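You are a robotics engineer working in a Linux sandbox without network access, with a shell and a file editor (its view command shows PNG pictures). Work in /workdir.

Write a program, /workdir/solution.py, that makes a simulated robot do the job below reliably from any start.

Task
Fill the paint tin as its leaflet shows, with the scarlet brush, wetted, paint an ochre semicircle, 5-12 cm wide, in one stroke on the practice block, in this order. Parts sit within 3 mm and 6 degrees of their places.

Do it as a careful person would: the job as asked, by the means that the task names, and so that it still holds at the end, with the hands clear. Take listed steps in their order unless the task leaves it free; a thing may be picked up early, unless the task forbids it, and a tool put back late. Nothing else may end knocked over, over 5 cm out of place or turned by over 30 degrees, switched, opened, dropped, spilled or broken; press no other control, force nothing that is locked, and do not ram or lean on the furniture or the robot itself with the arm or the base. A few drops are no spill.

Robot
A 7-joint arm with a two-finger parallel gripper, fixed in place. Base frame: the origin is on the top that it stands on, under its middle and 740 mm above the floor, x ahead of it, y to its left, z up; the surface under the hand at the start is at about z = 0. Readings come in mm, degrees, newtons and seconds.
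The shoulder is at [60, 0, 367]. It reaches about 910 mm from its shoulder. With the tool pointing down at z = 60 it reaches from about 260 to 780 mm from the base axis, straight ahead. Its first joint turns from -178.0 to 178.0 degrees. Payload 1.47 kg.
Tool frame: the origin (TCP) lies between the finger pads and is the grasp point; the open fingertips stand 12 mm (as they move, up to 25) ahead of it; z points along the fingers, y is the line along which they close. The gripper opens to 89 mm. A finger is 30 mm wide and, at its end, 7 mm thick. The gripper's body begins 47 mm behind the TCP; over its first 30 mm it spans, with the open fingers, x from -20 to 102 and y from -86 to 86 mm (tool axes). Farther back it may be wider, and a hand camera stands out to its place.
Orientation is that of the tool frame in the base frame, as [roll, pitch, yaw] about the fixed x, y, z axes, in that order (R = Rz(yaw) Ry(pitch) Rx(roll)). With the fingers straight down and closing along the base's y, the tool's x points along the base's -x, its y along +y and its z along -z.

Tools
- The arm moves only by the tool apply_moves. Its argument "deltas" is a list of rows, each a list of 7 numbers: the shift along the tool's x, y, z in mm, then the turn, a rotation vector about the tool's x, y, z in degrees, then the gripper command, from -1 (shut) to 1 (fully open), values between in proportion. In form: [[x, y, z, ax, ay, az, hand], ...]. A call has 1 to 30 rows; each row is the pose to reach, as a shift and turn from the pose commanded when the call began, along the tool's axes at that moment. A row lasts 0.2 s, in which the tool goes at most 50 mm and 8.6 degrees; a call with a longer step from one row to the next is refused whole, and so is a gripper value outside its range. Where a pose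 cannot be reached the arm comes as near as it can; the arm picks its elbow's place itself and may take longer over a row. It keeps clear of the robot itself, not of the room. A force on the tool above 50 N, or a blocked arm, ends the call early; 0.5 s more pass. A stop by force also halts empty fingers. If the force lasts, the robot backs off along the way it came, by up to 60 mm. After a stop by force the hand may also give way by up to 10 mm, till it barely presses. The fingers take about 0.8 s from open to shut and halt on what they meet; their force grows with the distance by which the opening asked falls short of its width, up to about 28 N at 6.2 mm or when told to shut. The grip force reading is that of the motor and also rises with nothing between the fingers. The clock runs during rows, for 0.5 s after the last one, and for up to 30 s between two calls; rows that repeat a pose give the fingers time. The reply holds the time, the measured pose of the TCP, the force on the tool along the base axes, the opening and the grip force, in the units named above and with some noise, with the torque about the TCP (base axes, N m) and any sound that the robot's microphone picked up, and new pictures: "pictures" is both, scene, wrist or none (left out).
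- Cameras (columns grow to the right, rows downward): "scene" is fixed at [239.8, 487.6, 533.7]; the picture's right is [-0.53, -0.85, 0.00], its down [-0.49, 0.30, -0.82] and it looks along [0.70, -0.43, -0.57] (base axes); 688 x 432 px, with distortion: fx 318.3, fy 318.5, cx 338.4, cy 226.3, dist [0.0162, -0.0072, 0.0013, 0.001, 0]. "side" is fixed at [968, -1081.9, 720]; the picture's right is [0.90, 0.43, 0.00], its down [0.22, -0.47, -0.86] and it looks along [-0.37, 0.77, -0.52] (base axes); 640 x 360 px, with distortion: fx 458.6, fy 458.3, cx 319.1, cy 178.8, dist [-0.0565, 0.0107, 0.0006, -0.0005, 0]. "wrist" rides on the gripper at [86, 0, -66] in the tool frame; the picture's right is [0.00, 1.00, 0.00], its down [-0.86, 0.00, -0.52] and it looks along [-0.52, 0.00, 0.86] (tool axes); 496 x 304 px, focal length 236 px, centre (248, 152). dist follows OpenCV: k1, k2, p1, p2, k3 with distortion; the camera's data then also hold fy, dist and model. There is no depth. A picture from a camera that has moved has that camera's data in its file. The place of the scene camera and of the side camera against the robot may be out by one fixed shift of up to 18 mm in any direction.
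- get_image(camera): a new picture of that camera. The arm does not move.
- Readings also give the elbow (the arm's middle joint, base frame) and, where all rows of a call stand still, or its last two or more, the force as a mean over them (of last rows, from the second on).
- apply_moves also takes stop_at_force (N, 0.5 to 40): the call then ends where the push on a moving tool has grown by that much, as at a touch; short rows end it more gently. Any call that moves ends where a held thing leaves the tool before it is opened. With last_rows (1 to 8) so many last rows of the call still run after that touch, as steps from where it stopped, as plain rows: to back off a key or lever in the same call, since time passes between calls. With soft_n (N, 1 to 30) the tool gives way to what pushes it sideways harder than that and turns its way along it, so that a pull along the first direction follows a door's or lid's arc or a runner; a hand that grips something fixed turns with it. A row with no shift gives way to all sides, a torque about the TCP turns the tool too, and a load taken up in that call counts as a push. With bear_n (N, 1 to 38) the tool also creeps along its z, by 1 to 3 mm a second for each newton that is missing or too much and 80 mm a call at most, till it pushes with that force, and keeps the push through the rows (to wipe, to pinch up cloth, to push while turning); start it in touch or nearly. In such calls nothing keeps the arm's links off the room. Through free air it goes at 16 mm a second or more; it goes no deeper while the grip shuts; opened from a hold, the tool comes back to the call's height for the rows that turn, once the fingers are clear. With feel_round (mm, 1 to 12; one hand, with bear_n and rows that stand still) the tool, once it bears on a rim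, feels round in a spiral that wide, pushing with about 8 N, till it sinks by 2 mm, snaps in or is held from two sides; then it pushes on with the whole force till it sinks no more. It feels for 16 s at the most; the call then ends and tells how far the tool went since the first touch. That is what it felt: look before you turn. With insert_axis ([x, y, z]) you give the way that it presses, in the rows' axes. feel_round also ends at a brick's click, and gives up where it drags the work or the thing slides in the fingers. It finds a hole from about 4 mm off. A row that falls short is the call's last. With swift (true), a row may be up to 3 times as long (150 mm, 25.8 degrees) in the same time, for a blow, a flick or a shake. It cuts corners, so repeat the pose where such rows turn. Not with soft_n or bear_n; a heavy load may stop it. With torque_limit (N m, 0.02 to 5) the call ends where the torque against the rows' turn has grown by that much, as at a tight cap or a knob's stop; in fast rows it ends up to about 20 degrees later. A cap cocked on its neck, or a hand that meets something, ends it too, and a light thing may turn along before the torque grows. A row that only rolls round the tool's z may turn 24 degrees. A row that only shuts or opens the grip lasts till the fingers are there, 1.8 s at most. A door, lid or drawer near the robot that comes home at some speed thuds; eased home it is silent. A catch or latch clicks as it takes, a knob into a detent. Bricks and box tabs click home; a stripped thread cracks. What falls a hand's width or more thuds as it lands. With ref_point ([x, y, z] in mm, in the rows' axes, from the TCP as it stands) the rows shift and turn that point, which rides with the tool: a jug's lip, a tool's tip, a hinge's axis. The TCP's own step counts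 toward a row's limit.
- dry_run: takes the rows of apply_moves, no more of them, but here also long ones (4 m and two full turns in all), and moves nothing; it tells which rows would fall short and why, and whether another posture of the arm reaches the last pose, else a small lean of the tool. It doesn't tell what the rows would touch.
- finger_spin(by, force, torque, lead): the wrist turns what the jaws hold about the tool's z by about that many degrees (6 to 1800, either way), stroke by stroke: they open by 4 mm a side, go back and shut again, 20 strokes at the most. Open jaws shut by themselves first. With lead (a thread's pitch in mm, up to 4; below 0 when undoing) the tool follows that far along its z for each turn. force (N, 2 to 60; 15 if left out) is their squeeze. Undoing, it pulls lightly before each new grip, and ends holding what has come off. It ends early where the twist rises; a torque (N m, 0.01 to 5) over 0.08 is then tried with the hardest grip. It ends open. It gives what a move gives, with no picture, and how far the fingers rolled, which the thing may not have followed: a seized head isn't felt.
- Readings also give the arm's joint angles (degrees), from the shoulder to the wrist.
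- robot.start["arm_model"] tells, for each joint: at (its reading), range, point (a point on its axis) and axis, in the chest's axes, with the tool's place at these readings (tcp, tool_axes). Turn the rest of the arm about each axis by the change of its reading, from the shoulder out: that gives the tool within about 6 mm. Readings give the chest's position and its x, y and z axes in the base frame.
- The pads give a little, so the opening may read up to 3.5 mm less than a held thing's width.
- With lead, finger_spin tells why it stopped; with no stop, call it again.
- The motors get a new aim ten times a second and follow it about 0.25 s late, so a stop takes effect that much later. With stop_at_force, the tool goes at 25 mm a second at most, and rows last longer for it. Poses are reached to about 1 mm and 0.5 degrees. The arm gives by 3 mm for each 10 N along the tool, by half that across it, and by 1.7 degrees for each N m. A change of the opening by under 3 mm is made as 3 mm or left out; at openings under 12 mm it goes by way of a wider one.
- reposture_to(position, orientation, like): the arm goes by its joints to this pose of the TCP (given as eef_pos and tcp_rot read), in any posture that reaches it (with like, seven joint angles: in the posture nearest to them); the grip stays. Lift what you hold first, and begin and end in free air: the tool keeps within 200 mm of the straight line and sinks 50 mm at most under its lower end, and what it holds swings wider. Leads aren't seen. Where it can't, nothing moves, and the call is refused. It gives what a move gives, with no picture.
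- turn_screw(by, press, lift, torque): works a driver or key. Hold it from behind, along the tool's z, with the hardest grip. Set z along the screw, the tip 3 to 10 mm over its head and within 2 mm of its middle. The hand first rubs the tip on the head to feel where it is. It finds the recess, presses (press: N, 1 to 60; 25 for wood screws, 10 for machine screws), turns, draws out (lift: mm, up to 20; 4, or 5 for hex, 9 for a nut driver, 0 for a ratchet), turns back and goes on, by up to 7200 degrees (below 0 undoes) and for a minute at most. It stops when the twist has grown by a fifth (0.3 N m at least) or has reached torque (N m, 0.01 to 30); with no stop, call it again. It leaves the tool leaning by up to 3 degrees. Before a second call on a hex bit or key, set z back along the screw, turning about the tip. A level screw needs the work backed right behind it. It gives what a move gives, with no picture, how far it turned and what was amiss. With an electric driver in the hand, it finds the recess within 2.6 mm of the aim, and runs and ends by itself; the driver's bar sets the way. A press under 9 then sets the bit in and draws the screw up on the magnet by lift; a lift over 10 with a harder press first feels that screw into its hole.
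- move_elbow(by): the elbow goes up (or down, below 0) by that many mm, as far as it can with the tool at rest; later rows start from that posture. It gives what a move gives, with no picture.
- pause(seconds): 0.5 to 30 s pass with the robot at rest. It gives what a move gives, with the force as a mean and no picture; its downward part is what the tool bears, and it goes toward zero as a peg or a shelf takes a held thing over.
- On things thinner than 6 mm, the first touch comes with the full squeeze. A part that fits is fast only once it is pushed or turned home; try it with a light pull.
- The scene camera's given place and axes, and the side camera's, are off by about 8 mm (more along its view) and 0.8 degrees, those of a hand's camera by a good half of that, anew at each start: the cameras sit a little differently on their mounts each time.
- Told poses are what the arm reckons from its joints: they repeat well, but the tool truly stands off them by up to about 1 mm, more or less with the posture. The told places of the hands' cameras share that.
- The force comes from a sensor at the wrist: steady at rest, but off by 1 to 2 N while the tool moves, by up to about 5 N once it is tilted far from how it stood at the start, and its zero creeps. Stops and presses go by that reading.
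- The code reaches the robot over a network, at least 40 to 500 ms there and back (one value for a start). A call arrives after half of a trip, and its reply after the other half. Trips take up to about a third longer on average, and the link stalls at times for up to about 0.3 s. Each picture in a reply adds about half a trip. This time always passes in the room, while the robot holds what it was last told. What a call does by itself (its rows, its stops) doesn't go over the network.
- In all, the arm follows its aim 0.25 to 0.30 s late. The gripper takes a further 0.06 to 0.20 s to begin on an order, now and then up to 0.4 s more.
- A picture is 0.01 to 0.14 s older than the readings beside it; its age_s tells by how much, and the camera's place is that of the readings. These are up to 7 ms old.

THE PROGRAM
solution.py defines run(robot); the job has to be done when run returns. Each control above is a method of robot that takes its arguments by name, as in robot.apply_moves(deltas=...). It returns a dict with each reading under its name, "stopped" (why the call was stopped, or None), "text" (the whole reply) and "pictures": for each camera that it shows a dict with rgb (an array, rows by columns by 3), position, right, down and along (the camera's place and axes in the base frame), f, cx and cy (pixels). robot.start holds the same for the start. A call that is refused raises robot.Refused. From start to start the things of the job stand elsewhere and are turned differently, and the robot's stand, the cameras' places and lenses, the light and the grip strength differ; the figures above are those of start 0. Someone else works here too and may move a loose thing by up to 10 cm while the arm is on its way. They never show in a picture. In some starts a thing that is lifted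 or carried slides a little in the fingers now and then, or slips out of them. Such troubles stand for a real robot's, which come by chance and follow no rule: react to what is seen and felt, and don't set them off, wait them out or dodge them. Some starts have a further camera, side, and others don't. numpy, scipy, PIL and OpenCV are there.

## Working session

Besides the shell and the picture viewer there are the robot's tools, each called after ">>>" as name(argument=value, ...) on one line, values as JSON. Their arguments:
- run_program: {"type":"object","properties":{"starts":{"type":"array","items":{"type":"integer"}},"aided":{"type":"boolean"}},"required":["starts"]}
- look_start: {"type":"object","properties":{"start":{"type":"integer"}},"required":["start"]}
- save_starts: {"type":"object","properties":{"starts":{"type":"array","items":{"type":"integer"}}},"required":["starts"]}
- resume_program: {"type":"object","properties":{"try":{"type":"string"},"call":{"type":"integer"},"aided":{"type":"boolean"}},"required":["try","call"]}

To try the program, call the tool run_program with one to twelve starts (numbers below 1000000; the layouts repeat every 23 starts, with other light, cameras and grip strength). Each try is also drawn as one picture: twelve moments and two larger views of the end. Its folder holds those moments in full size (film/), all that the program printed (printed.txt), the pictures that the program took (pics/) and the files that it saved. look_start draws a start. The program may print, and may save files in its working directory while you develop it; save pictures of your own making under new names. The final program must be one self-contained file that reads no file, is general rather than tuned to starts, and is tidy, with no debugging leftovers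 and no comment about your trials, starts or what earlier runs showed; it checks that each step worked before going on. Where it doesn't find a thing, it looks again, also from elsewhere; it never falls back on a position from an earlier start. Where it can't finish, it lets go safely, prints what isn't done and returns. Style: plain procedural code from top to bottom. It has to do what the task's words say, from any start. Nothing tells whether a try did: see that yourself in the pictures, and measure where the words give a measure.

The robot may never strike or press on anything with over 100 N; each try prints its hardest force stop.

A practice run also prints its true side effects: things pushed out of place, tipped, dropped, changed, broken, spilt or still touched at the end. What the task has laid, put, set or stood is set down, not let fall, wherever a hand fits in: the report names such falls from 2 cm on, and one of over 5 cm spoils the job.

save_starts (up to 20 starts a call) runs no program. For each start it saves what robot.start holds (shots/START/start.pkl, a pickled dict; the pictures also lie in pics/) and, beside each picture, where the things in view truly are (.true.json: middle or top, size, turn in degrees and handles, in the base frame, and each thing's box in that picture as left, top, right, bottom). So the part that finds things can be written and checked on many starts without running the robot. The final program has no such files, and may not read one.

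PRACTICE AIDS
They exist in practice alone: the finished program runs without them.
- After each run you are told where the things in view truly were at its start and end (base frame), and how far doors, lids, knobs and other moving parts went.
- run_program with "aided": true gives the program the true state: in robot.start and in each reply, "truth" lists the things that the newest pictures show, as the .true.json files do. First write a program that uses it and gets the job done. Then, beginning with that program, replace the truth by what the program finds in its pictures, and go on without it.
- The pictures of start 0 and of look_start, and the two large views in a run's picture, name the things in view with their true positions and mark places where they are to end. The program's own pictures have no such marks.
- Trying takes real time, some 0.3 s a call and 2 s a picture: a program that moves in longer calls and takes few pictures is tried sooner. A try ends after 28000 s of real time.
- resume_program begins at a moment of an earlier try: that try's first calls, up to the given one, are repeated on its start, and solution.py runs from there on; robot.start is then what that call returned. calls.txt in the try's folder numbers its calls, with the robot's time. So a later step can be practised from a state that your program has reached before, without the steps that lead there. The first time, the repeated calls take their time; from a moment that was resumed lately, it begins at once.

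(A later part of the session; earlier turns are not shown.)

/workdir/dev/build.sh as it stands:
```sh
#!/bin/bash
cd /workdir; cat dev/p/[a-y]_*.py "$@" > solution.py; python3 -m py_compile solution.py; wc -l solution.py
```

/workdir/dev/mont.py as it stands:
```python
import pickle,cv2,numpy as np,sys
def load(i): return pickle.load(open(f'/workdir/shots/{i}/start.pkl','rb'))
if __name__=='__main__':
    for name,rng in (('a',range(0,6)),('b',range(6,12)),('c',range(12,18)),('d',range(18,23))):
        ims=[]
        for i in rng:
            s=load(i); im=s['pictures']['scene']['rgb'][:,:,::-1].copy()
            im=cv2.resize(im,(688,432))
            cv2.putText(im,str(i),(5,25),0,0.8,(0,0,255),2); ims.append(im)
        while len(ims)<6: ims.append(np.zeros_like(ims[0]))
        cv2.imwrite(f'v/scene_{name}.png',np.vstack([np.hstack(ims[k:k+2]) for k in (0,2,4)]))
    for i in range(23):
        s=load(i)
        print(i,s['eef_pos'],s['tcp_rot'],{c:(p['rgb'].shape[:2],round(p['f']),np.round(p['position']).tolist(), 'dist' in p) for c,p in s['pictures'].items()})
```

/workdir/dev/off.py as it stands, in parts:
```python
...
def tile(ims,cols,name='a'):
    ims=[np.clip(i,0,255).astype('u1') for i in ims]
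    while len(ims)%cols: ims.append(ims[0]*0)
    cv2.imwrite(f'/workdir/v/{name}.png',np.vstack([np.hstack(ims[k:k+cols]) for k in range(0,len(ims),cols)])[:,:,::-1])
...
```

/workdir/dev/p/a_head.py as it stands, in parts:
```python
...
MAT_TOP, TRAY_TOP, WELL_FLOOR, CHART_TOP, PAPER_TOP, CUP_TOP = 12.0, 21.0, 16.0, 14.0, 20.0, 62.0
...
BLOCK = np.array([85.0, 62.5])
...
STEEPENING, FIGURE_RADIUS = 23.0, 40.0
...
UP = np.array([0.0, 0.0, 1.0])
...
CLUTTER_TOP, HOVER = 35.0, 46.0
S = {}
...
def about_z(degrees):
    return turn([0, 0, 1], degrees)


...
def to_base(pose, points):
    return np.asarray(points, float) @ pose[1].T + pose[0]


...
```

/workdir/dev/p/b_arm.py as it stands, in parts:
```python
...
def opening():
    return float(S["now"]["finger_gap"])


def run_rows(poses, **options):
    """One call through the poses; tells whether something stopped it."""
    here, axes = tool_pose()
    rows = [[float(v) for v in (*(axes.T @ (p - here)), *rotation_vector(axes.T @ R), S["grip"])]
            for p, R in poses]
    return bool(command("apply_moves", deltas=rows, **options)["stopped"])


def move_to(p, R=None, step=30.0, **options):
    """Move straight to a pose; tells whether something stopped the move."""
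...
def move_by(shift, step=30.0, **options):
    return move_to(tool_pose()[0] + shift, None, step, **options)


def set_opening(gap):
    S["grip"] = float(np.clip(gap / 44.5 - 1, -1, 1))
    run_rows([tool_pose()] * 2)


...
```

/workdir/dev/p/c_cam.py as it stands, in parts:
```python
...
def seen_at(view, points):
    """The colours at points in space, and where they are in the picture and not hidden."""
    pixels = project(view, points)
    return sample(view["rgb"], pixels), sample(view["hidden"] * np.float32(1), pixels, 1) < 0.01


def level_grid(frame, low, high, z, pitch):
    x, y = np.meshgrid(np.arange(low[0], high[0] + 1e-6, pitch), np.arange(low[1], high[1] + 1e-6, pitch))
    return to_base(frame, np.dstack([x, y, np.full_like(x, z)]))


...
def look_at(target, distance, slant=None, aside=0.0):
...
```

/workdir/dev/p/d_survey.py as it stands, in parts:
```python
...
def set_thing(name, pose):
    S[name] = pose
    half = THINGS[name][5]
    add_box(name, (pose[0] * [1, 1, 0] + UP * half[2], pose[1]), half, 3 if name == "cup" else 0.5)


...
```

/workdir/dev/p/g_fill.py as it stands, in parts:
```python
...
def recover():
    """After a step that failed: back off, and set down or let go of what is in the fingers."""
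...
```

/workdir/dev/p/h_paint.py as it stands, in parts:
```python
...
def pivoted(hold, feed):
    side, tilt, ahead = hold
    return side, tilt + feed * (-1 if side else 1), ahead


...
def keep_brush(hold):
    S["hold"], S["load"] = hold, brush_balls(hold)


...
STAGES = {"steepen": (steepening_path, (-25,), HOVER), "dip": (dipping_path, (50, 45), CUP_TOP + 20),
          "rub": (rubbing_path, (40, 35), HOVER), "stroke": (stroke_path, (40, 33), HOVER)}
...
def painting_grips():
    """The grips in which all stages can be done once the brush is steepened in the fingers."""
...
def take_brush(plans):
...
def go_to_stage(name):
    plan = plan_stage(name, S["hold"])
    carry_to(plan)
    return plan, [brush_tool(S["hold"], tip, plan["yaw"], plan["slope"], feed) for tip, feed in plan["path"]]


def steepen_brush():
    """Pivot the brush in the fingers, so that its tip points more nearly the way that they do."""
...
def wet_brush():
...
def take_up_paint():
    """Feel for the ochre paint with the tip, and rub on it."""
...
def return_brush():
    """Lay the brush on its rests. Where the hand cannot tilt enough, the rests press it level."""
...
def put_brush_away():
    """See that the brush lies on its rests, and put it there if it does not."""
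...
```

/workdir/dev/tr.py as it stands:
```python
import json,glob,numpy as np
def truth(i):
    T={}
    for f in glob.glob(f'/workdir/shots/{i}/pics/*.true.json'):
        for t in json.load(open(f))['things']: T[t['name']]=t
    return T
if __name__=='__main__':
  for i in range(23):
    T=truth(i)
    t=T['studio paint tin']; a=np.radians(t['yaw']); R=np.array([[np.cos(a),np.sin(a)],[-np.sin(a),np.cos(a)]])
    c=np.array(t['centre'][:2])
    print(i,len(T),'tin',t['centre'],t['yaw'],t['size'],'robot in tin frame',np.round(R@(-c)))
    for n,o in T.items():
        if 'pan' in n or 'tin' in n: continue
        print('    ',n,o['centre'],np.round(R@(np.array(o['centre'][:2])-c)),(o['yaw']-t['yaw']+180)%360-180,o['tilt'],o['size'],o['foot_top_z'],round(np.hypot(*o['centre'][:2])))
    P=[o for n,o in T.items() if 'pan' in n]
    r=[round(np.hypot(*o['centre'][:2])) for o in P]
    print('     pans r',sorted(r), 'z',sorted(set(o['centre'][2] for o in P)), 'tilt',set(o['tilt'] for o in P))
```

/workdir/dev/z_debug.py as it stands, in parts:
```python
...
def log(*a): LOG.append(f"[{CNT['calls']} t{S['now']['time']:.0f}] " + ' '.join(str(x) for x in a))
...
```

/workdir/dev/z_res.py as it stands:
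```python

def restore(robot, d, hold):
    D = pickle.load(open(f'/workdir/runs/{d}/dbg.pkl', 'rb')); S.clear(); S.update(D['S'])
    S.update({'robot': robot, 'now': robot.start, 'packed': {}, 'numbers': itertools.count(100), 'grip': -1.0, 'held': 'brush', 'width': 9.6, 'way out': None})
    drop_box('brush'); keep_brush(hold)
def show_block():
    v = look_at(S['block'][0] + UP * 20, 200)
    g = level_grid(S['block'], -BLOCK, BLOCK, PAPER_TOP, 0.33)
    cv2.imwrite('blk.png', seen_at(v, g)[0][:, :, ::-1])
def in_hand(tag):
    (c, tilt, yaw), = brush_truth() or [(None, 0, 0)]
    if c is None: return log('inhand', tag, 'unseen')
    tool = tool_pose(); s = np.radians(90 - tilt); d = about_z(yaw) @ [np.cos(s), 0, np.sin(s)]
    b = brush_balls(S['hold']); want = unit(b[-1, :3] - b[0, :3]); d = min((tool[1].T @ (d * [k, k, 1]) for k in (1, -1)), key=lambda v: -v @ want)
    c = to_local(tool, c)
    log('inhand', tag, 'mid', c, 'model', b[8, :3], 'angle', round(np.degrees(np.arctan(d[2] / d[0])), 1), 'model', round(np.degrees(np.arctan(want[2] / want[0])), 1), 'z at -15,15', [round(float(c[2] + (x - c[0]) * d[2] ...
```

```bash
cd /workdir && cat > dev/z_e.py <<'E'

VAR = {}
def test_path(yaw):
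    centre, R = S["block"]
    arc = [[-np.cos(a), np.sin(a) - 0.5, 0] for a in np.linspace(0, np.pi, VAR['arc'] + 1)]
    side = [[x, -0.5, 0] for x in np.linspace(1, -1, VAR['side'] + 1)][VAR['skip']:]
    pts = FIGURE_RADIUS * np.array(arc[:1] + arc + side) @ about_z(VAR['turn']).T + VAR['at']
    run = np.cumsum(np.maximum(np.linalg.norm(np.diff(pts[1:], axis=0), axis=1), 10))
    return list(zip(to_base((centre + UP * PAPER_TOP, R), pts), np.r_[0, 4, 4 + VAR['feed'] * run / run[-1]]))
STAGES['stroke'] = (test_path, (40, 33), HOVER)
def make_stroke():
    plan, poses = go_to_stage("stroke")
    move_to(poses[0][0] + 7 * UP, poses[0][1], 10)
    run_rows(poses[1:] + [(poses[-1][0] + 8 * UP, poses[-1][1])], **VAR['opt'])
    keep_brush(pivoted(S["hold"], plan["path"][-1][1] - 1))
    move_by(UP * (HOVER - PAPER_TOP)); S["way out"] = None
def _run(robot):
    restore(robot, '014_start12', (180, 10, 20.21)); S['held'] = S['load'] = None; S['grip'] = opening() / 44.5 - 1
    set_thing('brush', S['brush home'])
    slow = dict(stop_at_force=20)
    for x, v in ((-55, dict(arc=8, side=2, skip=1, opt=slow)), (0, dict(arc=8, side=4, skip=0, opt={})), (55, dict(arc=16, side=8, skip=0, opt=slow))):
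        VAR.update(v, at=[x, 0, 0], turn=90, feed=19)
        put_brush_away(); take_brush(painting_grips()); steepen_brush(); wet_brush(); take_up_paint(); make_stroke(); return_brush()
    set_opening(89); show_block()
E
sed -i "s/seen_at(v, g)\[0\]\[:, :, ::-1\])/seen_at(v, g)[0][:, :, ::-1].astype('u1'))/" dev/z_res.py; dev/build.sh dev/z_debug.py dev/z_res.py dev/z_e.py
```

```text
2076 solution.py
```

>>> resume_program(try="014_start12", call=84)

```text
start 12: the program ran to its end; ended at 462 s after 128 calls; force stops 0; side effects: none; picture: runs/022_start12/film.png
truly, at the start (base frame, mm): studio paint tin middle [509.0, -184.0, 17.0], turned -45.0 degrees; lemon yellow whole pan middle [315.0, -36.0, 18.0], turned 124.0 degrees; yellow ochre whole pan middle [392.0, -32.0, 18.0], turned 62.0 degrees; orange whole pan middle [423.0, 23.0, 18.0], turned 138.0 degrees; cadmium red whole pan middle [450.0, 148.0, 18.0], turned -131.0 degrees; rose whole pan middle [296.0, 51.0, 18.0], turned 26.0 degrees; violet whole pan middle [306.0, -133.0, 10.0], turned -95.0 degrees; cobalt blue whole pan middle [320.0, 136.0, 18.0], turned -96.0 degrees; turquoise whole pan middle [231.0, 35.0, 18.0], turned 149.0 degrees; sap green whole pan middle [190.0, -201.0, 6.0], turned -172.0 degrees; burnt umber whole pan middle [191.0, -137.0, 6.0], turned -119.0 degrees; lamp black whole pan middle [239.0, -167.0, 6.0], turned 177.0 degrees; chinese white whole pan middle [563.0, 51.0, 18.0], turned 113.0 degrees; travel brush tube middle [474.0, 64.0, 24.0], turned -45.0 degrees; scarlet brush middle [767.0, -315.0, 27.0], turned 135.0 degrees; practice block middle [647.0, -336.0, 16.0], turned -45.0 degrees
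truly, at the end (base frame, mm): studio paint tin middle [509.0, -184.0, 17.0], turned -45.0 degrees; lemon yellow whole pan middle [315.0, -36.0, 18.0], turned 124.0 degrees; yellow ochre whole pan middle [509.0, -133.0, 22.0], turned 135.0 degrees; orange whole pan middle [423.0, 23.0, 18.0], turned 138.0 degrees; cadmium red whole pan middle [450.0, 148.0, 18.0], turned -131.0 degrees; rose whole pan middle [296.0, 51.0, 18.0], turned 26.0 degrees; violet whole pan middle [306.0, -133.0, 10.0], turned -95.0 degrees; cobalt blue whole pan middle [320.0, 136.0, 18.0], turned -96.0 degrees; turquoise whole pan middle [230.0, 35.0, 18.0], turned 149.0 degrees; sap green whole pan middle [190.0, -201.0, 6.0], turned -172.0 degrees; burnt umber whole pan middle [191.0, -137.0, 6.0], turned -119.0 degrees; lamp black whole pan middle [239.0, -167.0, 6.0], turned 177.0 degrees; chinese white whole pan middle [563.0, 51.0, 18.0], turned 113.0 degrees; travel brush tube middle [474.0, 64.0, 24.0], turned -45.0 degrees; scarlet brush middle [767.0, -316.0, 27.0], turned 135.0 degrees; practice block middle [647.0, -336.0, 16.0], turned -45.0 degrees
real 328 cpu 29 calls 128 looks 10
```

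```bash
cd /workdir && sed 's/  */ /g' runs/022_start12/log.txt | grep -E "touch|grip|stroke|TROUBLE|took" | cut -c1-120
```

```text
[9 t188] took 9.6 27.2
[9 t188] brush grip [0.0, 20.0, 13.2] [-20. 69. -4. 57. -8. 36. 29.]
[28 t228] touch -1.15 [0.3, -0.5, 0.4] 9.6
[33 t239] stage stroke 320 40 8 [-24. 50. -7. 105. 13. -18. -1.] [0.0, 3.8, 13.2]
[40 t262] touch -1.21 [0.4, -0.1, -0.2] 9.9
[51 t285] took 9.6 26.7
[51 t285] brush grip [0.0, 20.0, 13.2] [-21. 70. -3. 56. -8. 36. 29.]
[70 t325] touch -1.04 [0.7, 0.3, 0.1] 9.6
[74 t336] stage stroke 320 40 10 [-26. 57. -9. 90. 7. -10. 5.] [0.0, 3.7, 13.2]
[81 t353] touch -1.31 [0.4, 0.4, -0.2] 9.6
[92 t377] took 9.6 26.8
[92 t377] brush grip [0.0, 20.0, 13.2] [-21. 69. -3. 57. -8. 36. 28.]
[111 t417] touch -1.29 [0.8, 0.2, 0.4] 9.6
[115 t429] stage stroke 320 40 11 [-30. 66. -7. 71. -3. -0. 13.] [0.0, 3.9, 13.2]
[122 t453] touch -1.41 [1.1, 0.3, -0.3] 9.6
```

View /workdir/runs/022_start12/blk.png

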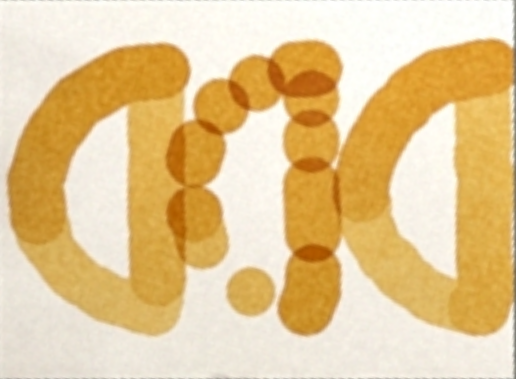

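```bash
cd /workdir
grep -n -E "took|found (cup|brush)" runs/020_start14/log.txt | tail -5 | cut -c1-80; python3 - <<'E'
s=open('/workdir/dev/z_e.py').read()
s=s[:s.index('def _run')]+'''def layer():
    set_opening(89); v = look_at(S['block'][0] + UP * 20, 230)
    return seen_at(v, level_grid(S['block'], -BLOCK, BLOCK, PAPER_TOP, 0.5))[0]
def _run(robot):
    global STEEPENING, FIGURE_RADIUS
    restore(robot, '020_start14', (180, 10, 20.21)); S['held'] = S['load'] = None; S['grip'] = opening() / 44.5 - 1
    set_thing('brush', S['brush home']); FIGURE_RADIUS = 36
    L = [layer()]
    for k, (arc, side, feed, STEEPENING) in enumerate(((8, 2, 19, 23), (6, 1, 19, 23), (8, 2, 26, 28)) * 2):
        VAR.update(arc=arc, side=side, skip=1, opt=dict(stop_at_force=20), at=[(-38, -24, -10)[k // 2], (-28, 28)[k % 2] + (k // 2 - 1) * 4, 0], turn=0, feed=feed)
        try:
            put_brush_away(); take_brush(painting_grips()); steepen_brush(); wet_brush(); take_up_paint(); make_stroke(); return_brush()
        except Trouble as e: log('X', e); recover()
        L.append(layer())
    pickle.dump(L, open('layers.pkl', 'wb'))
'''
open('/workdir/dev/z_e.py','w').write(s)
E
cat > dev/lay.py <<'E'
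exec(open('/workdir/dev/off.py').read())
L=pickle.load(open(glob.glob(f'/workdir/runs/{sys.argv[1]}*/layers.pkl')[0],'rb')); ims=[]
for a,b in zip(L,L[1:]):
    r=(cv2.GaussianBlur(b,(0,0),1)+3)/(cv2.GaussianBlur(a,(0,0),1)+3); r/=np.median(r,axis=(0,1)); ims.append(235*r)
tile(ims,3)
E
dev/build.sh dev/z_debug.py dev/z_res.py dev/z_e.py
```

```text
184:[451 t807] took 8.9 22.2
192:[466 t829] found cup [150.  139.   -0.5] -89.9 v98 | scarlet brush d[ -48.3 
193:[468 t832] found brush [275.4  88.8  -0.5] -89.9 v99 | scarlet brush d[ 1.5 
196:[475 t862] took 9.7 22.1
214:[512 t950] found brush [275.4  89.3  -0.2] -89.9 v104 | scarlet brush d[ 0.5
2083 solution.py
```

```bash
cd /workdir && ls dev dev/p runs && wc -l dev/p/*.py && cat dev/z_e.py
```

```text
dev:
build.sh
cal.py
cal1.pkl
cols.pkl
crops.py
e1.py
e2.py
e3.py
e4.py
e5.py
e6.py
e7.py
ed.py
fake.py
geo.py
kin.py
lay.py
lib0.py
mont.py
off.py
p
rect.py
show.py
t1.py
t10.py
t11.py
t12.py
t13.py
t14.py
t15.py
t16.py
t17.py
t18.py
t19.py
t2.py
t20.py
t21.py
t22.py
t23.py
t24.py
t3.py
t4.py
t5.py
t6.py
t7.py
t8.py
t9.py
tr.py
tr2.py
z_debug.py
z_e.py
z_paint.py
z_res.py

dev/p:
a_head.py
b_arm.py
c_cam.py
d_survey.py
e_pan.py
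f_find.py
g_fill.py
h_paint.py
y_main.py
z_collect.py

runs:
003_start1
004_start1
005_start1
006_start1
007_start0
008_start0
009_start0
010_start0
011_start2
012_start12
012_start14
012_start16
012_start18
012_start20
012_start22
012_start4
012_start6
013_start16
014_start12
014_start9
015_start9
016_start9
017_start9
018_start9
019_start1
019_start20
020_start14
020_start18
021_start9
022_start12
  116 dev/p/a_head.py
  284 dev/p/b_arm.py
  368 dev/p/c_cam.py
  222 dev/p/d_survey.py
  129 dev/p/e_pan.py
  148 dev/p/f_find.py
  409 dev/p/g_fill.py
  230 dev/p/h_paint.py
   61 dev/p/y_main.py
   40 dev/p/z_collect.py
 2007 total

VAR = {}
def test_path(yaw):
    centre, R = S["block"]
    arc = [[-np.cos(a), np.sin(a) - 0.5, 0] for a in np.linspace(0, np.pi, VAR['arc'] + 1)]
    side = [[x, -0.5, 0] for x in np.linspace(1, -1, VAR['side'] + 1)][VAR['skip']:]
    pts = FIGURE_RADIUS * np.array(arc[:1] + arc + side) @ about_z(VAR['turn']).T + VAR['at']
    run = np.cumsum(np.maximum(np.linalg.norm(np.diff(pts[1:], axis=0), axis=1), 10))
    return list(zip(to_base((centre + UP * PAPER_TOP, R), pts), np.r_[0, 4, 4 + VAR['feed'] * run / run[-1]]))
STAGES['stroke'] = (test_path, (40, 33), HOVER)
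def make_stroke():
    plan, poses = go_to_stage("stroke")
    move_to(poses[0][0] + 7 * UP, poses[0][1], 10)
    run_rows(poses[1:] + [(poses[-1][0] + 8 * UP, poses[-1][1])], **VAR['opt'])
    keep_brush(pivoted(S["hold"], plan["path"][-1][1] - 1))
    move_by(UP * (HOVER - PAPER_TOP)); S["way out"] = None
def layer():
    set_opening(89); v = look_at(S['block'][0] + UP * 20, 230)
    return seen_at(v, level_grid(S['block'], -BLOCK, BLOCK, PAPER_TOP, 0.5))[0]
def _run(robot):
    global STEEPENING, FIGURE_RADIUS
    restore(robot, '020_start14', (180, 10, 20.21)); S['held'] = S['load'] = None; S['grip'] = opening() / 44.5 - 1
    set_thing('brush', S['brush home']); FIGURE_RADIUS = 36
    L = [layer()]
    for k, (arc, side, feed, STEEPENING) in enumerate(((8, 2, 19, 23), (6, 1, 19, 23), (8, 2, 26, 28)) * 2):
        VAR.update(arc=arc, side=side, skip=1, opt=dict(stop_at_force=20), at=[(-38, -24, -10)[k // 2], (-28, 28)[k % 2] + (k // 2 - 1) * 4, 0], turn=0, feed=feed)
        try:
            put_brush_away(); take_brush(painting_grips()); steepen_brush(); wet_brush(); take_up_paint(); make_stroke(); return_brush()
        except Trouble as e: log('X', e); recover()
        L.append(layer())
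    pickle.dump(L, open('layers.pkl', 'wb'))
```

>>> resume_program(try="020_start14", call=466)

```text
start 14: the program ran to its end; ended at 1388 s after 237 calls; force stops 0; side effects: none; picture: runs/023_start14/film.png
truly, at the start (base frame, mm): studio paint tin middle [230.0, 410.0, 17.0], turned -90.0 degrees; lemon yellow whole pan middle [259.0, 586.0, 18.0], turned -14.0 degrees; yellow ochre whole pan middle [174.0, 787.0, 18.0], turned 66.0 degrees; orange whole pan middle [482.0, 433.0, 10.0], turned 6.0 degrees; cadmium red whole pan middle [355.0, 697.0, 18.0], turned 29.0 degrees; rose whole pan middle [132.0, 606.0, 10.0], turned -7.0 degrees; violet whole pan middle [177.0, 678.0, 18.0], turned 28.0 degrees; cobalt blue whole pan middle [262.0, 777.0, 18.0], turned -131.0 degrees; turquoise whole pan middle [251.0, 672.0, 18.0], turned 18.0 degrees; sap green whole pan middle [90.0, 343.0, 6.0], turned 45.0 degrees; burnt umber whole pan middle [192.0, 585.0, 18.0], turned 73.0 degrees; lamp black whole pan middle [99.0, 727.0, 6.0], turned 50.0 degrees; chinese white whole pan middle [312.0, 530.0, 18.0], turned 42.0 degrees; travel brush tube middle [381.0, 610.0, 24.0], turned -90.0 degrees; scarlet brush middle [320.0, 135.0, 27.0], turned 90.0 degrees; practice block middle [220.0, 205.0, 16.0], turned -90.0 degrees
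truly, at the end (base frame, mm): studio paint tin middle [229.0, 410.0, 17.0], turned -90.0 degrees; lemon yellow whole pan middle [264.0, 469.0, 22.0], turned -90.0 degrees; yellow ochre whole pan middle [265.0, 446.0, 22.0], turned 90.0 degrees; orange whole pan middle [265.0, 422.0, 22.0], turned 90.0 degrees; cadmium red whole pan middle [265.0, 398.0, 22.0], turned 90.0 degrees; rose whole pan middle [265.0, 374.0, 22.0], turned -90.0 degrees; violet whole pan middle [265.0, 350.0, 22.0], turned -90.0 degrees; cobalt blue whole pan middle [219.0, 470.0, 22.0], turned -90.0 degrees; turquoise whole pan middle [219.0, 446.0, 22.0], turned 90.0 degrees; sap green whole pan middle [219.0, 421.0, 22.0], turned 90.0 degrees; burnt umber whole pan middle [219.0, 398.0, 22.0], turned -90.0 degrees; lamp black whole pan middle [219.0, 374.0, 22.0], turned 90.0 degrees; chinese white whole pan middle [218.0, 351.0, 22.0], turned -90.0 degrees; travel brush tube middle [183.0, 410.0, 21.0], turned -90.0 degrees; scarlet brush middle [319.0, 134.0, 27.0], turned 90.0 degrees; practice block middle [220.0, 205.0, 16.0], turned -90.0 degrees
real 591 cpu 94 calls 234 looks 24
```

```bash
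cd /workdir && ls runs/023_start14 && cat dev/lay.py && python3 dev/lay.py 023; tail -30 runs/023_start14/log.txt | cut -c1-220
```

```text
calls.txt
dbg.pkl
film
film.png
layers.pkl
log.txt
pics
printed.txt
solution.py
exec(open('/workdir/dev/off.py').read())
L=pickle.load(open(glob.glob(f'/workdir/runs/{sys.argv[1]}*/layers.pkl')[0],'rb')); ims=[]
for a,b in zip(L,L[1:]):
    r=(cv2.GaussianBlur(b,(0,0),1)+3)/(cv2.GaussianBlur(a,(0,0),1)+3); r/=np.median(r,axis=(0,1)); ims.append(235*r)
tile(ims,3)
[174 t1250]   down err(tool) [ 1.9  0.1 -6.8] rot [0.2 0.1 0.1] stopped
[174 t1250] touch -1.96 [1.3, 1.1, 0.9] 9.7
[175 t1255] rows False [0.6, 1.0, 1.6] [-0.8 -0.1  0.3]
[177 t1258] stage stroke 60 33 53 [ 73.   7.  -5. 165.   9. -10.  -2.] [0.0, -15.5, 13.2]
[178 t1260] command TROUBLE apply_moves was refused: row 8 steps farther than a row can; nothing moved
[178 t1260] run_rows TROUBLE apply_moves was refused: row 8 steps farther than a row can; nothing moved
[178 t1260] X apply_moves was refused: row 8 steps farther than a row can; nothing moved
[185 t1274]   down err(tool) [-0.1 -0.5 -4.2] rot [ 0.2 -0.3 -0.3] stopped
[185 t1274] touch 2.67 [1.2, 0.9, 0.3] 9.7
[191 t1282] posture off [ 79.1  -1.5   0.2 153.2 -30.5  51.7 151.2] [ 60.2  -1.5  19.1 153.2 -30.1  51.5 150.5]
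[194 t1285] found brush [279.6  89.4  -0.2] -88.9 v20 
[197 t1305] refine brush 0.59 [2. 1. 0.]
[199 t1309]   down err(tool) [0.2 0.4 0.9] rot [-0.3 -0.2  0.1] 
[201 t1312] took 9.7 22.3
[201 t1312] brush grip [180.0, 0.0, 13.2] [ 29.   9.  -1. 165.  -2.   6. -62.]
[203 t1316] stage steepen 20 -25 31 [  87.    9.    3.  149.   40.   37. -145.] [180.0, 0.0, 13.2]
[204 t1318]   down err(tool) [-0.4 -0.3 -0.3] rot [-0.  -0.1 -0. ] 
[205 t1322] rows False [0.3, 0.9, 1.7] [0.4 0.4 0.7]
[206 t1323] command TROUBLE reposture_to was refused: it found no way there; nothing moved
[207 t1329] posture off [ 40.2  10.8   0.  131.4   0.1  59.7   0.2] [ 64.9  11.8 -25.2 131.7   5.6  59.8  -4.2]
[207 t1329] stage dip 220 50 3 [ 40.  11.   0. 131.   0.  60.   0.] [180.0, 28.0, 13.2]
[209 t1333]   down err(tool) [-0.4  0.8 -0.7] rot [ 0.1 -0.  -0.1] 
[216 t1344] stage rub 240 40 1 [ 66.  21.   0. 126.   2.  47.   4.] [180.0, 28.0, 13.2]
[218 t1350]   down err(tool) [-2.   0.2 -5.5] rot [-0.1 -0.1 -0. ] stopped
[218 t1350] touch -3.21 [1.3, 1.1, 0.5] 9.7
[219 t1355] rows False [0.5, 0.6, 1.7] [-0.1  0.3  0.9]
[222 t1360] stage stroke 240 40 1 [ 55.  -1.  -0. 158.  -2.  43.  -3.] [180.0, 19.4, 13.2]
[224 t1369] rows False [0.9, 0.9, -0.1] [ 0.3  0.1 -0.1]
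[229 t1380]   down err(tool) [-0.2 -0.5 -0.8] rot [-0.   0.1 -0. ] 
[229 t1380] touch -0.72 [1.3, 1.1, 0.2] 9.7
```

View /workdir/v/a.png

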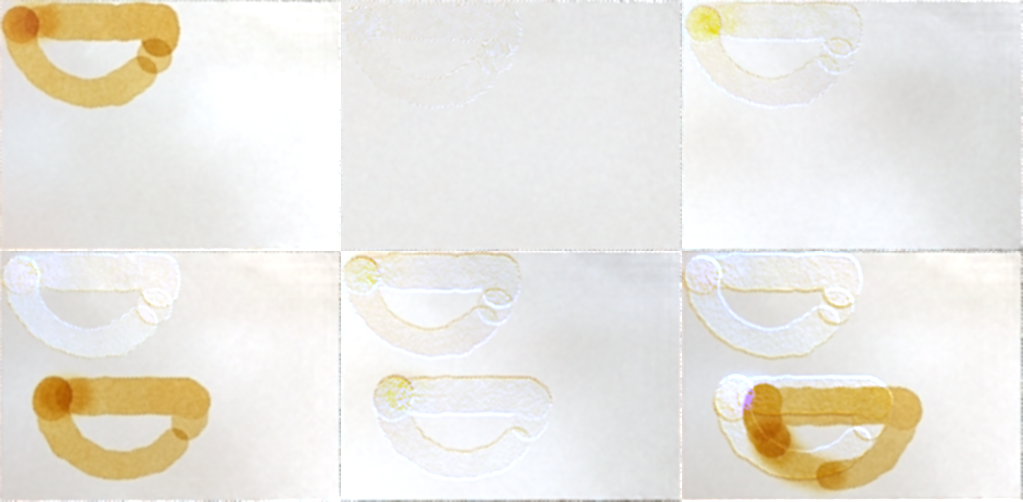

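```bash
cd /workdir && cut -c1-200 runs/023_start14/log.txt | head -100
```

```text
[6 t838] found brush [275.9  88.3  -0.2] -89.9 v1 
[9 t858] refine brush 0.68 [-1.5  1.   0. ]
[11 t861]   down err(tool) [-0.2  0.3 -0.5] rot [ 0.  -0.4  0.1] 
[13 t864] took 9.7 22.4
[13 t864] brush grip [180.0, 0.0, 13.2] [ 28.   9.   1. 164.  -1.   8. -61.]
[15 t868] stage steepen 20 -25 30 [  87.    9.    3.  149.   40.   37. -145.] [180.0, 0.0, 13.2]
[16 t871]   down err(tool) [-0.2 -1.   0.5] rot [-0.  -0.2 -0. ] 
[17 t874] rows False [0.0, 0.4, 1.6] [-0.   0.8  0. ]
[19 t880] stage dip 220 50 4 [ 40.  15.   0. 126.   0.  66.   0.] [180.0, 23.0, 13.2]
[21 t884]   down err(tool) [-0.4 -0.3  0.2] rot [-0.3  0.1  0.2] 
[28 t896] stage rub 240 40 1 [ 65.  24.   0. 121.   2.  54.   4.] [180.0, 23.0, 13.2]
[30 t901]   down err(tool) [-1.6 -0.5 -8.4] rot [0.2 0.  0. ] stopped
[30 t901] touch -0.47 [0.7, 0.9, 0.7] 9.7
[31 t906] rows False [-0.5, 1.4, 2.3] [-0.7 -0.9  0.4]
[34 t910] stage stroke 300 40 35 [ 68.  -0.  -1. 158. -29.  40. -27.] [180.0, 16.8, 13.2]
[36 t920] rows False [0.3, 1.0, 0.4] [-0.3 -0.   0.1]
[41 t930]   down err(tool) [ 0.2  0.3 -1.2] rot [ 0.1  0.1 -0. ] stopped
[41 t930] touch -0.37 [0.6, 1.1, 1.0] 9.7
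[48 t940] found brush [273.4  89.1  -0.6] -89.9 v5 
[51 t960] refine brush 0.65 [-1.5  0.5  0. ]
[53 t964]   down err(tool) [-0.   0.2  0.1] rot [-0.1  0.1 -0.1] 
[55 t967] took 9.7 22.0
[55 t967] brush grip [180.0, 0.0, 13.2] [ 32.   9.  -2. 164.   3.   7. -63.]
[57 t971] stage steepen 20 -25 30 [  87.    9.    3.  149.   40.   37. -145.] [180.0, 0.0, 13.2]
[58 t975]   down err(tool) [1.3 0.2 0.1] rot [-0.  -0.   0.1] 
[59 t978] rows False [-0.4, 0.3, 2.1] [0.1 0.5 0.4]
[61 t984] stage dip 220 50 4 [ 40.  15.   0. 126.   0.  66.   0.] [180.0, 23.0, 13.2]
[63 t988]   down err(tool) [-0.2 -0.1  1. ] rot [0.2 0.  0.2] 
[70 t1000] stage rub 240 40 1 [ 65.  24.   0. 121.   2.  54.   4.] [180.0, 23.0, 13.2]
[72 t1005]   down err(tool) [-2.  -0.7 -7.5] rot [ 0.1 -0.  -0.2] stopped
[72 t1005] touch -1.25 [0.5, 0.7, 1.1] 9.7
[73 t1010] rows False [-0.1, 0.9, 1.3] [ 0.  -1.   0.4]
[75 t1014] stage stroke 240 40 0 [ 59.   4.  -0. 151.  -0.  48.  -0.] [180.0, 16.1, 13.2]
[76 t1015] command TROUBLE apply_moves was refused: row 8 steps farther than a row can; nothing moved
[76 t1015] run_rows TROUBLE apply_moves was refused: row 8 steps farther than a row can; nothing moved
[76 t1015] X apply_moves was refused: row 8 steps farther than a row can; nothing moved
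[82 t1028]   down err(tool) [-0.3  0.4 -5.1] rot [-0.4  0.3 -0.4] stopped
[82 t1028] touch 3.57 [1.0, 0.7, 0.5] 9.7
[86 t1034] posture off [  25.4   -1.5   -0.2  153.2   30.5   51.7 -151.2] [   9.3   -1.6   16.   153.2   31.3   51.8 -151.8]
[89 t1039] found brush [277.9  89.3  -0.5] -88.9 v9 
[92 t1058] refine brush 0.68 [-5.   0.5  0. ]
[94 t1062]   down err(tool) [-0.5 -0.2 -0.7] rot [-0.  -0.2 -0. ] 
[96 t1065] took 9.7 21.5
[96 t1065] brush grip [0.0, 0.0, 13.2] [ 32.   9.  -3. 164.   5.   7. 114.]
[96 t1065] go_to_stage TROUBLE the place cannot be reached
[96 t1065] X the place cannot be reached
[100 t1073]   down err(tool) [ 0.4 -0.3 -2.6] rot [-0.  -0.2 -0. ] stopped
[100 t1073] touch 1.09 [0.7, 0.6, 1.5] 9.7
[105 t1080] posture off [ 79.1  -1.5   0.2 153.2 -30.5  51.7 151.2] [ 59.6  -1.7  19.9 153.3 -29.8  51.4 150.6]
[108 t1083] found brush [276.9  89.3  -0.5] -89.9 v12 
[111 t1103] refine brush 0.63 [-2.  1.  0.]
[113 t1107]   down err(tool) [-0.5 -0.3 -0.6] rot [ 0.2 -0.1 -0. ] 
[115 t1110] took 9.7 21.3
[115 t1110] brush grip [180.0, 0.0, 13.2] [ 28.   9.   0. 164.   0.   7. -62.]
[117 t1114] stage steepen 20 -25 30 [  87.    9.    3.  149.   40.   37. -145.] [180.0, 0.0, 13.2]
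[118 t1116]   down err(tool) [-1.  -0.4 -0.2] rot [ 0.  0. -0.] 
[119 t1120] rows False [0.1, 0.5, 2.2] [0.1 0.8 0.2]
[121 t1126] stage dip 220 50 4 [ 40.  15.   0. 126.   0.  66.   0.] [180.0, 23.0, 13.2]
[123 t1130]   down err(tool) [ 0.6 -0.1 -0.2] rot [-0.1  0.1  0.5] 
[130 t1142] stage rub 240 40 1 [ 65.  24.   0. 121.   2.  54.   4.] [180.0, 23.0, 13.2]
[132 t1147]   down err(tool) [-1.7 -0.2 -7.5] rot [-0.2 -0.3  0.1] stopped
[132 t1147] touch -1.38 [0.9, 1.2, 0.5] 9.7
[133 t1152] rows False [-0.1, 1.4, 1.7] [-0.1 -1.2  1.2]
[136 t1156] stage stroke 260 40 4 [ 58.   3.  -0. 154. -12.  46. -12.] [180.0, 16.0, 13.2]
[138 t1166] rows False [0.7, 1.3, 0.3] [-0.5  0.  -0.7]
[143 t1176]   down err(tool) [-0.3  0.3 -1. ] rot [-0.3 -0.  -0. ] 
[143 t1176] touch -0.48 [0.9, 1.2, 0.5] 9.7
[150 t1186] found brush [275.9  90.2  -0.5] -89.9 v16 
[153 t1206] refine brush 0.69 [-3.5 -0.5  0. ]
[155 t1210]   down err(tool) [-0.3  0.1  0.3] rot [ 0.1 -0.3 -0. ] 
[157 t1213] took 9.7 21.7
[157 t1213] brush grip [0.0, 0.0, 13.2] [ 31.   9.  -2. 164.   4.   7. 115.]
[159 t1217] stage steepen 40 -25 28 [ 86.   9.   3. 149.  27.  42.  25.] [0.0, 0.0, 13.2]
[160 t1220]   down err(tool) [0.3 0.2 0.2] rot [-0.2  0.1  0.1] 
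[161 t1224] rows False [0.9, 0.4, 1.5] [-0.6  0.4 -0.6]
[164 t1229] stage dip 40 50 4 [ 41.   7.  -1. 154.   1.  -9.  -0.] [0.0, -23.0, 13.2]
[166 t1233]   down err(tool) [-0.3 -0.3  1. ] rot [-0.1 -0.1  0.3] 
[172 t1245] stage rub 60 40 3 [ 68.  29.  -3. 125.  -3.   8.   9.] [0.0, -23.0, 13.2]
[174 t1250]   down err(tool) [ 1.9  0.1 -6.8] rot [0.2 0.1 0.1] stopped
[174 t1250] touch -1.96 [1.3, 1.1, 0.9] 9.7
[175 t1255] rows False [0.6, 1.0, 1.6] [-0.8 -0.1  0.3]
[177 t1258] stage stroke 60 33 53 [ 73.   7.  -5. 165.   9. -10.  -2.] [0.0, -15.5, 13.2]
[178 t1260] command TROUBLE apply_moves was refused: row 8 steps farther than a row can; nothing moved
[178 t1260] run_rows TROUBLE apply_moves was refused: row 8 steps farther than a row can; nothing moved
[178 t1260] X apply_moves was refused: row 8 steps farther than a row can; nothing moved
[185 t1274]   down err(tool) [-0.1 -0.5 -4.2] rot [ 0.2 -0.3 -0.3] stopped
[185 t1274] touch 2.67 [1.2, 0.9, 0.3] 9.7
[191 t1282] posture off [ 79.1  -1.5   0.2 153.2 -30.5  51.7 151.2] [ 60.2  -1.5  19.1 153.2 -30.1  51.5 150.5]
[194 t1285] found brush [279.6  89.4  -0.2] -88.9 v20 
[197 t1305] refine brush 0.59 [2. 1. 0.]
[199 t1309]   down err(tool) [0.2 0.4 0.9] rot [-0.3 -0.2  0.1] 
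[201 t1312] took 9.7 22.3
[201 t1312] brush grip [180.0, 0.0, 13.2] [ 29.   9.  -1. 165.  -2.   6. -62.]
[203 t1316] stage steepen 20 -25 31 [  87.    9.    3.  149.   40.   37. -145.] [180.0, 0.0, 13.2]
[204 t1318]   down err(tool) [-0.4 -0.3 -0.3] rot [-0.  -0.1 -0. ] 
[205 t1322] rows False [0.3, 0.9, 1.7] [0.4 0.4 0.7]
[206 t1323] command TROUBLE reposture_to was refused: it found no way there; nothing moved
[207 t1329] posture off [ 40.2  10.8   0.  131.4   0.1  59.7   0.2] [ 64.9  11.8 -25.2 131.7   5.6  59.8  -4.2]
[207 t1329] stage dip 220 50 3 [ 40.  11.   0. 131.   0.  60.   0.] [180.0, 28.0, 13.2]
[209 t1333]   down err(tool) [-0.4  0.8 -0.7] rot [ 0.1 -0.  -0.1] 
```

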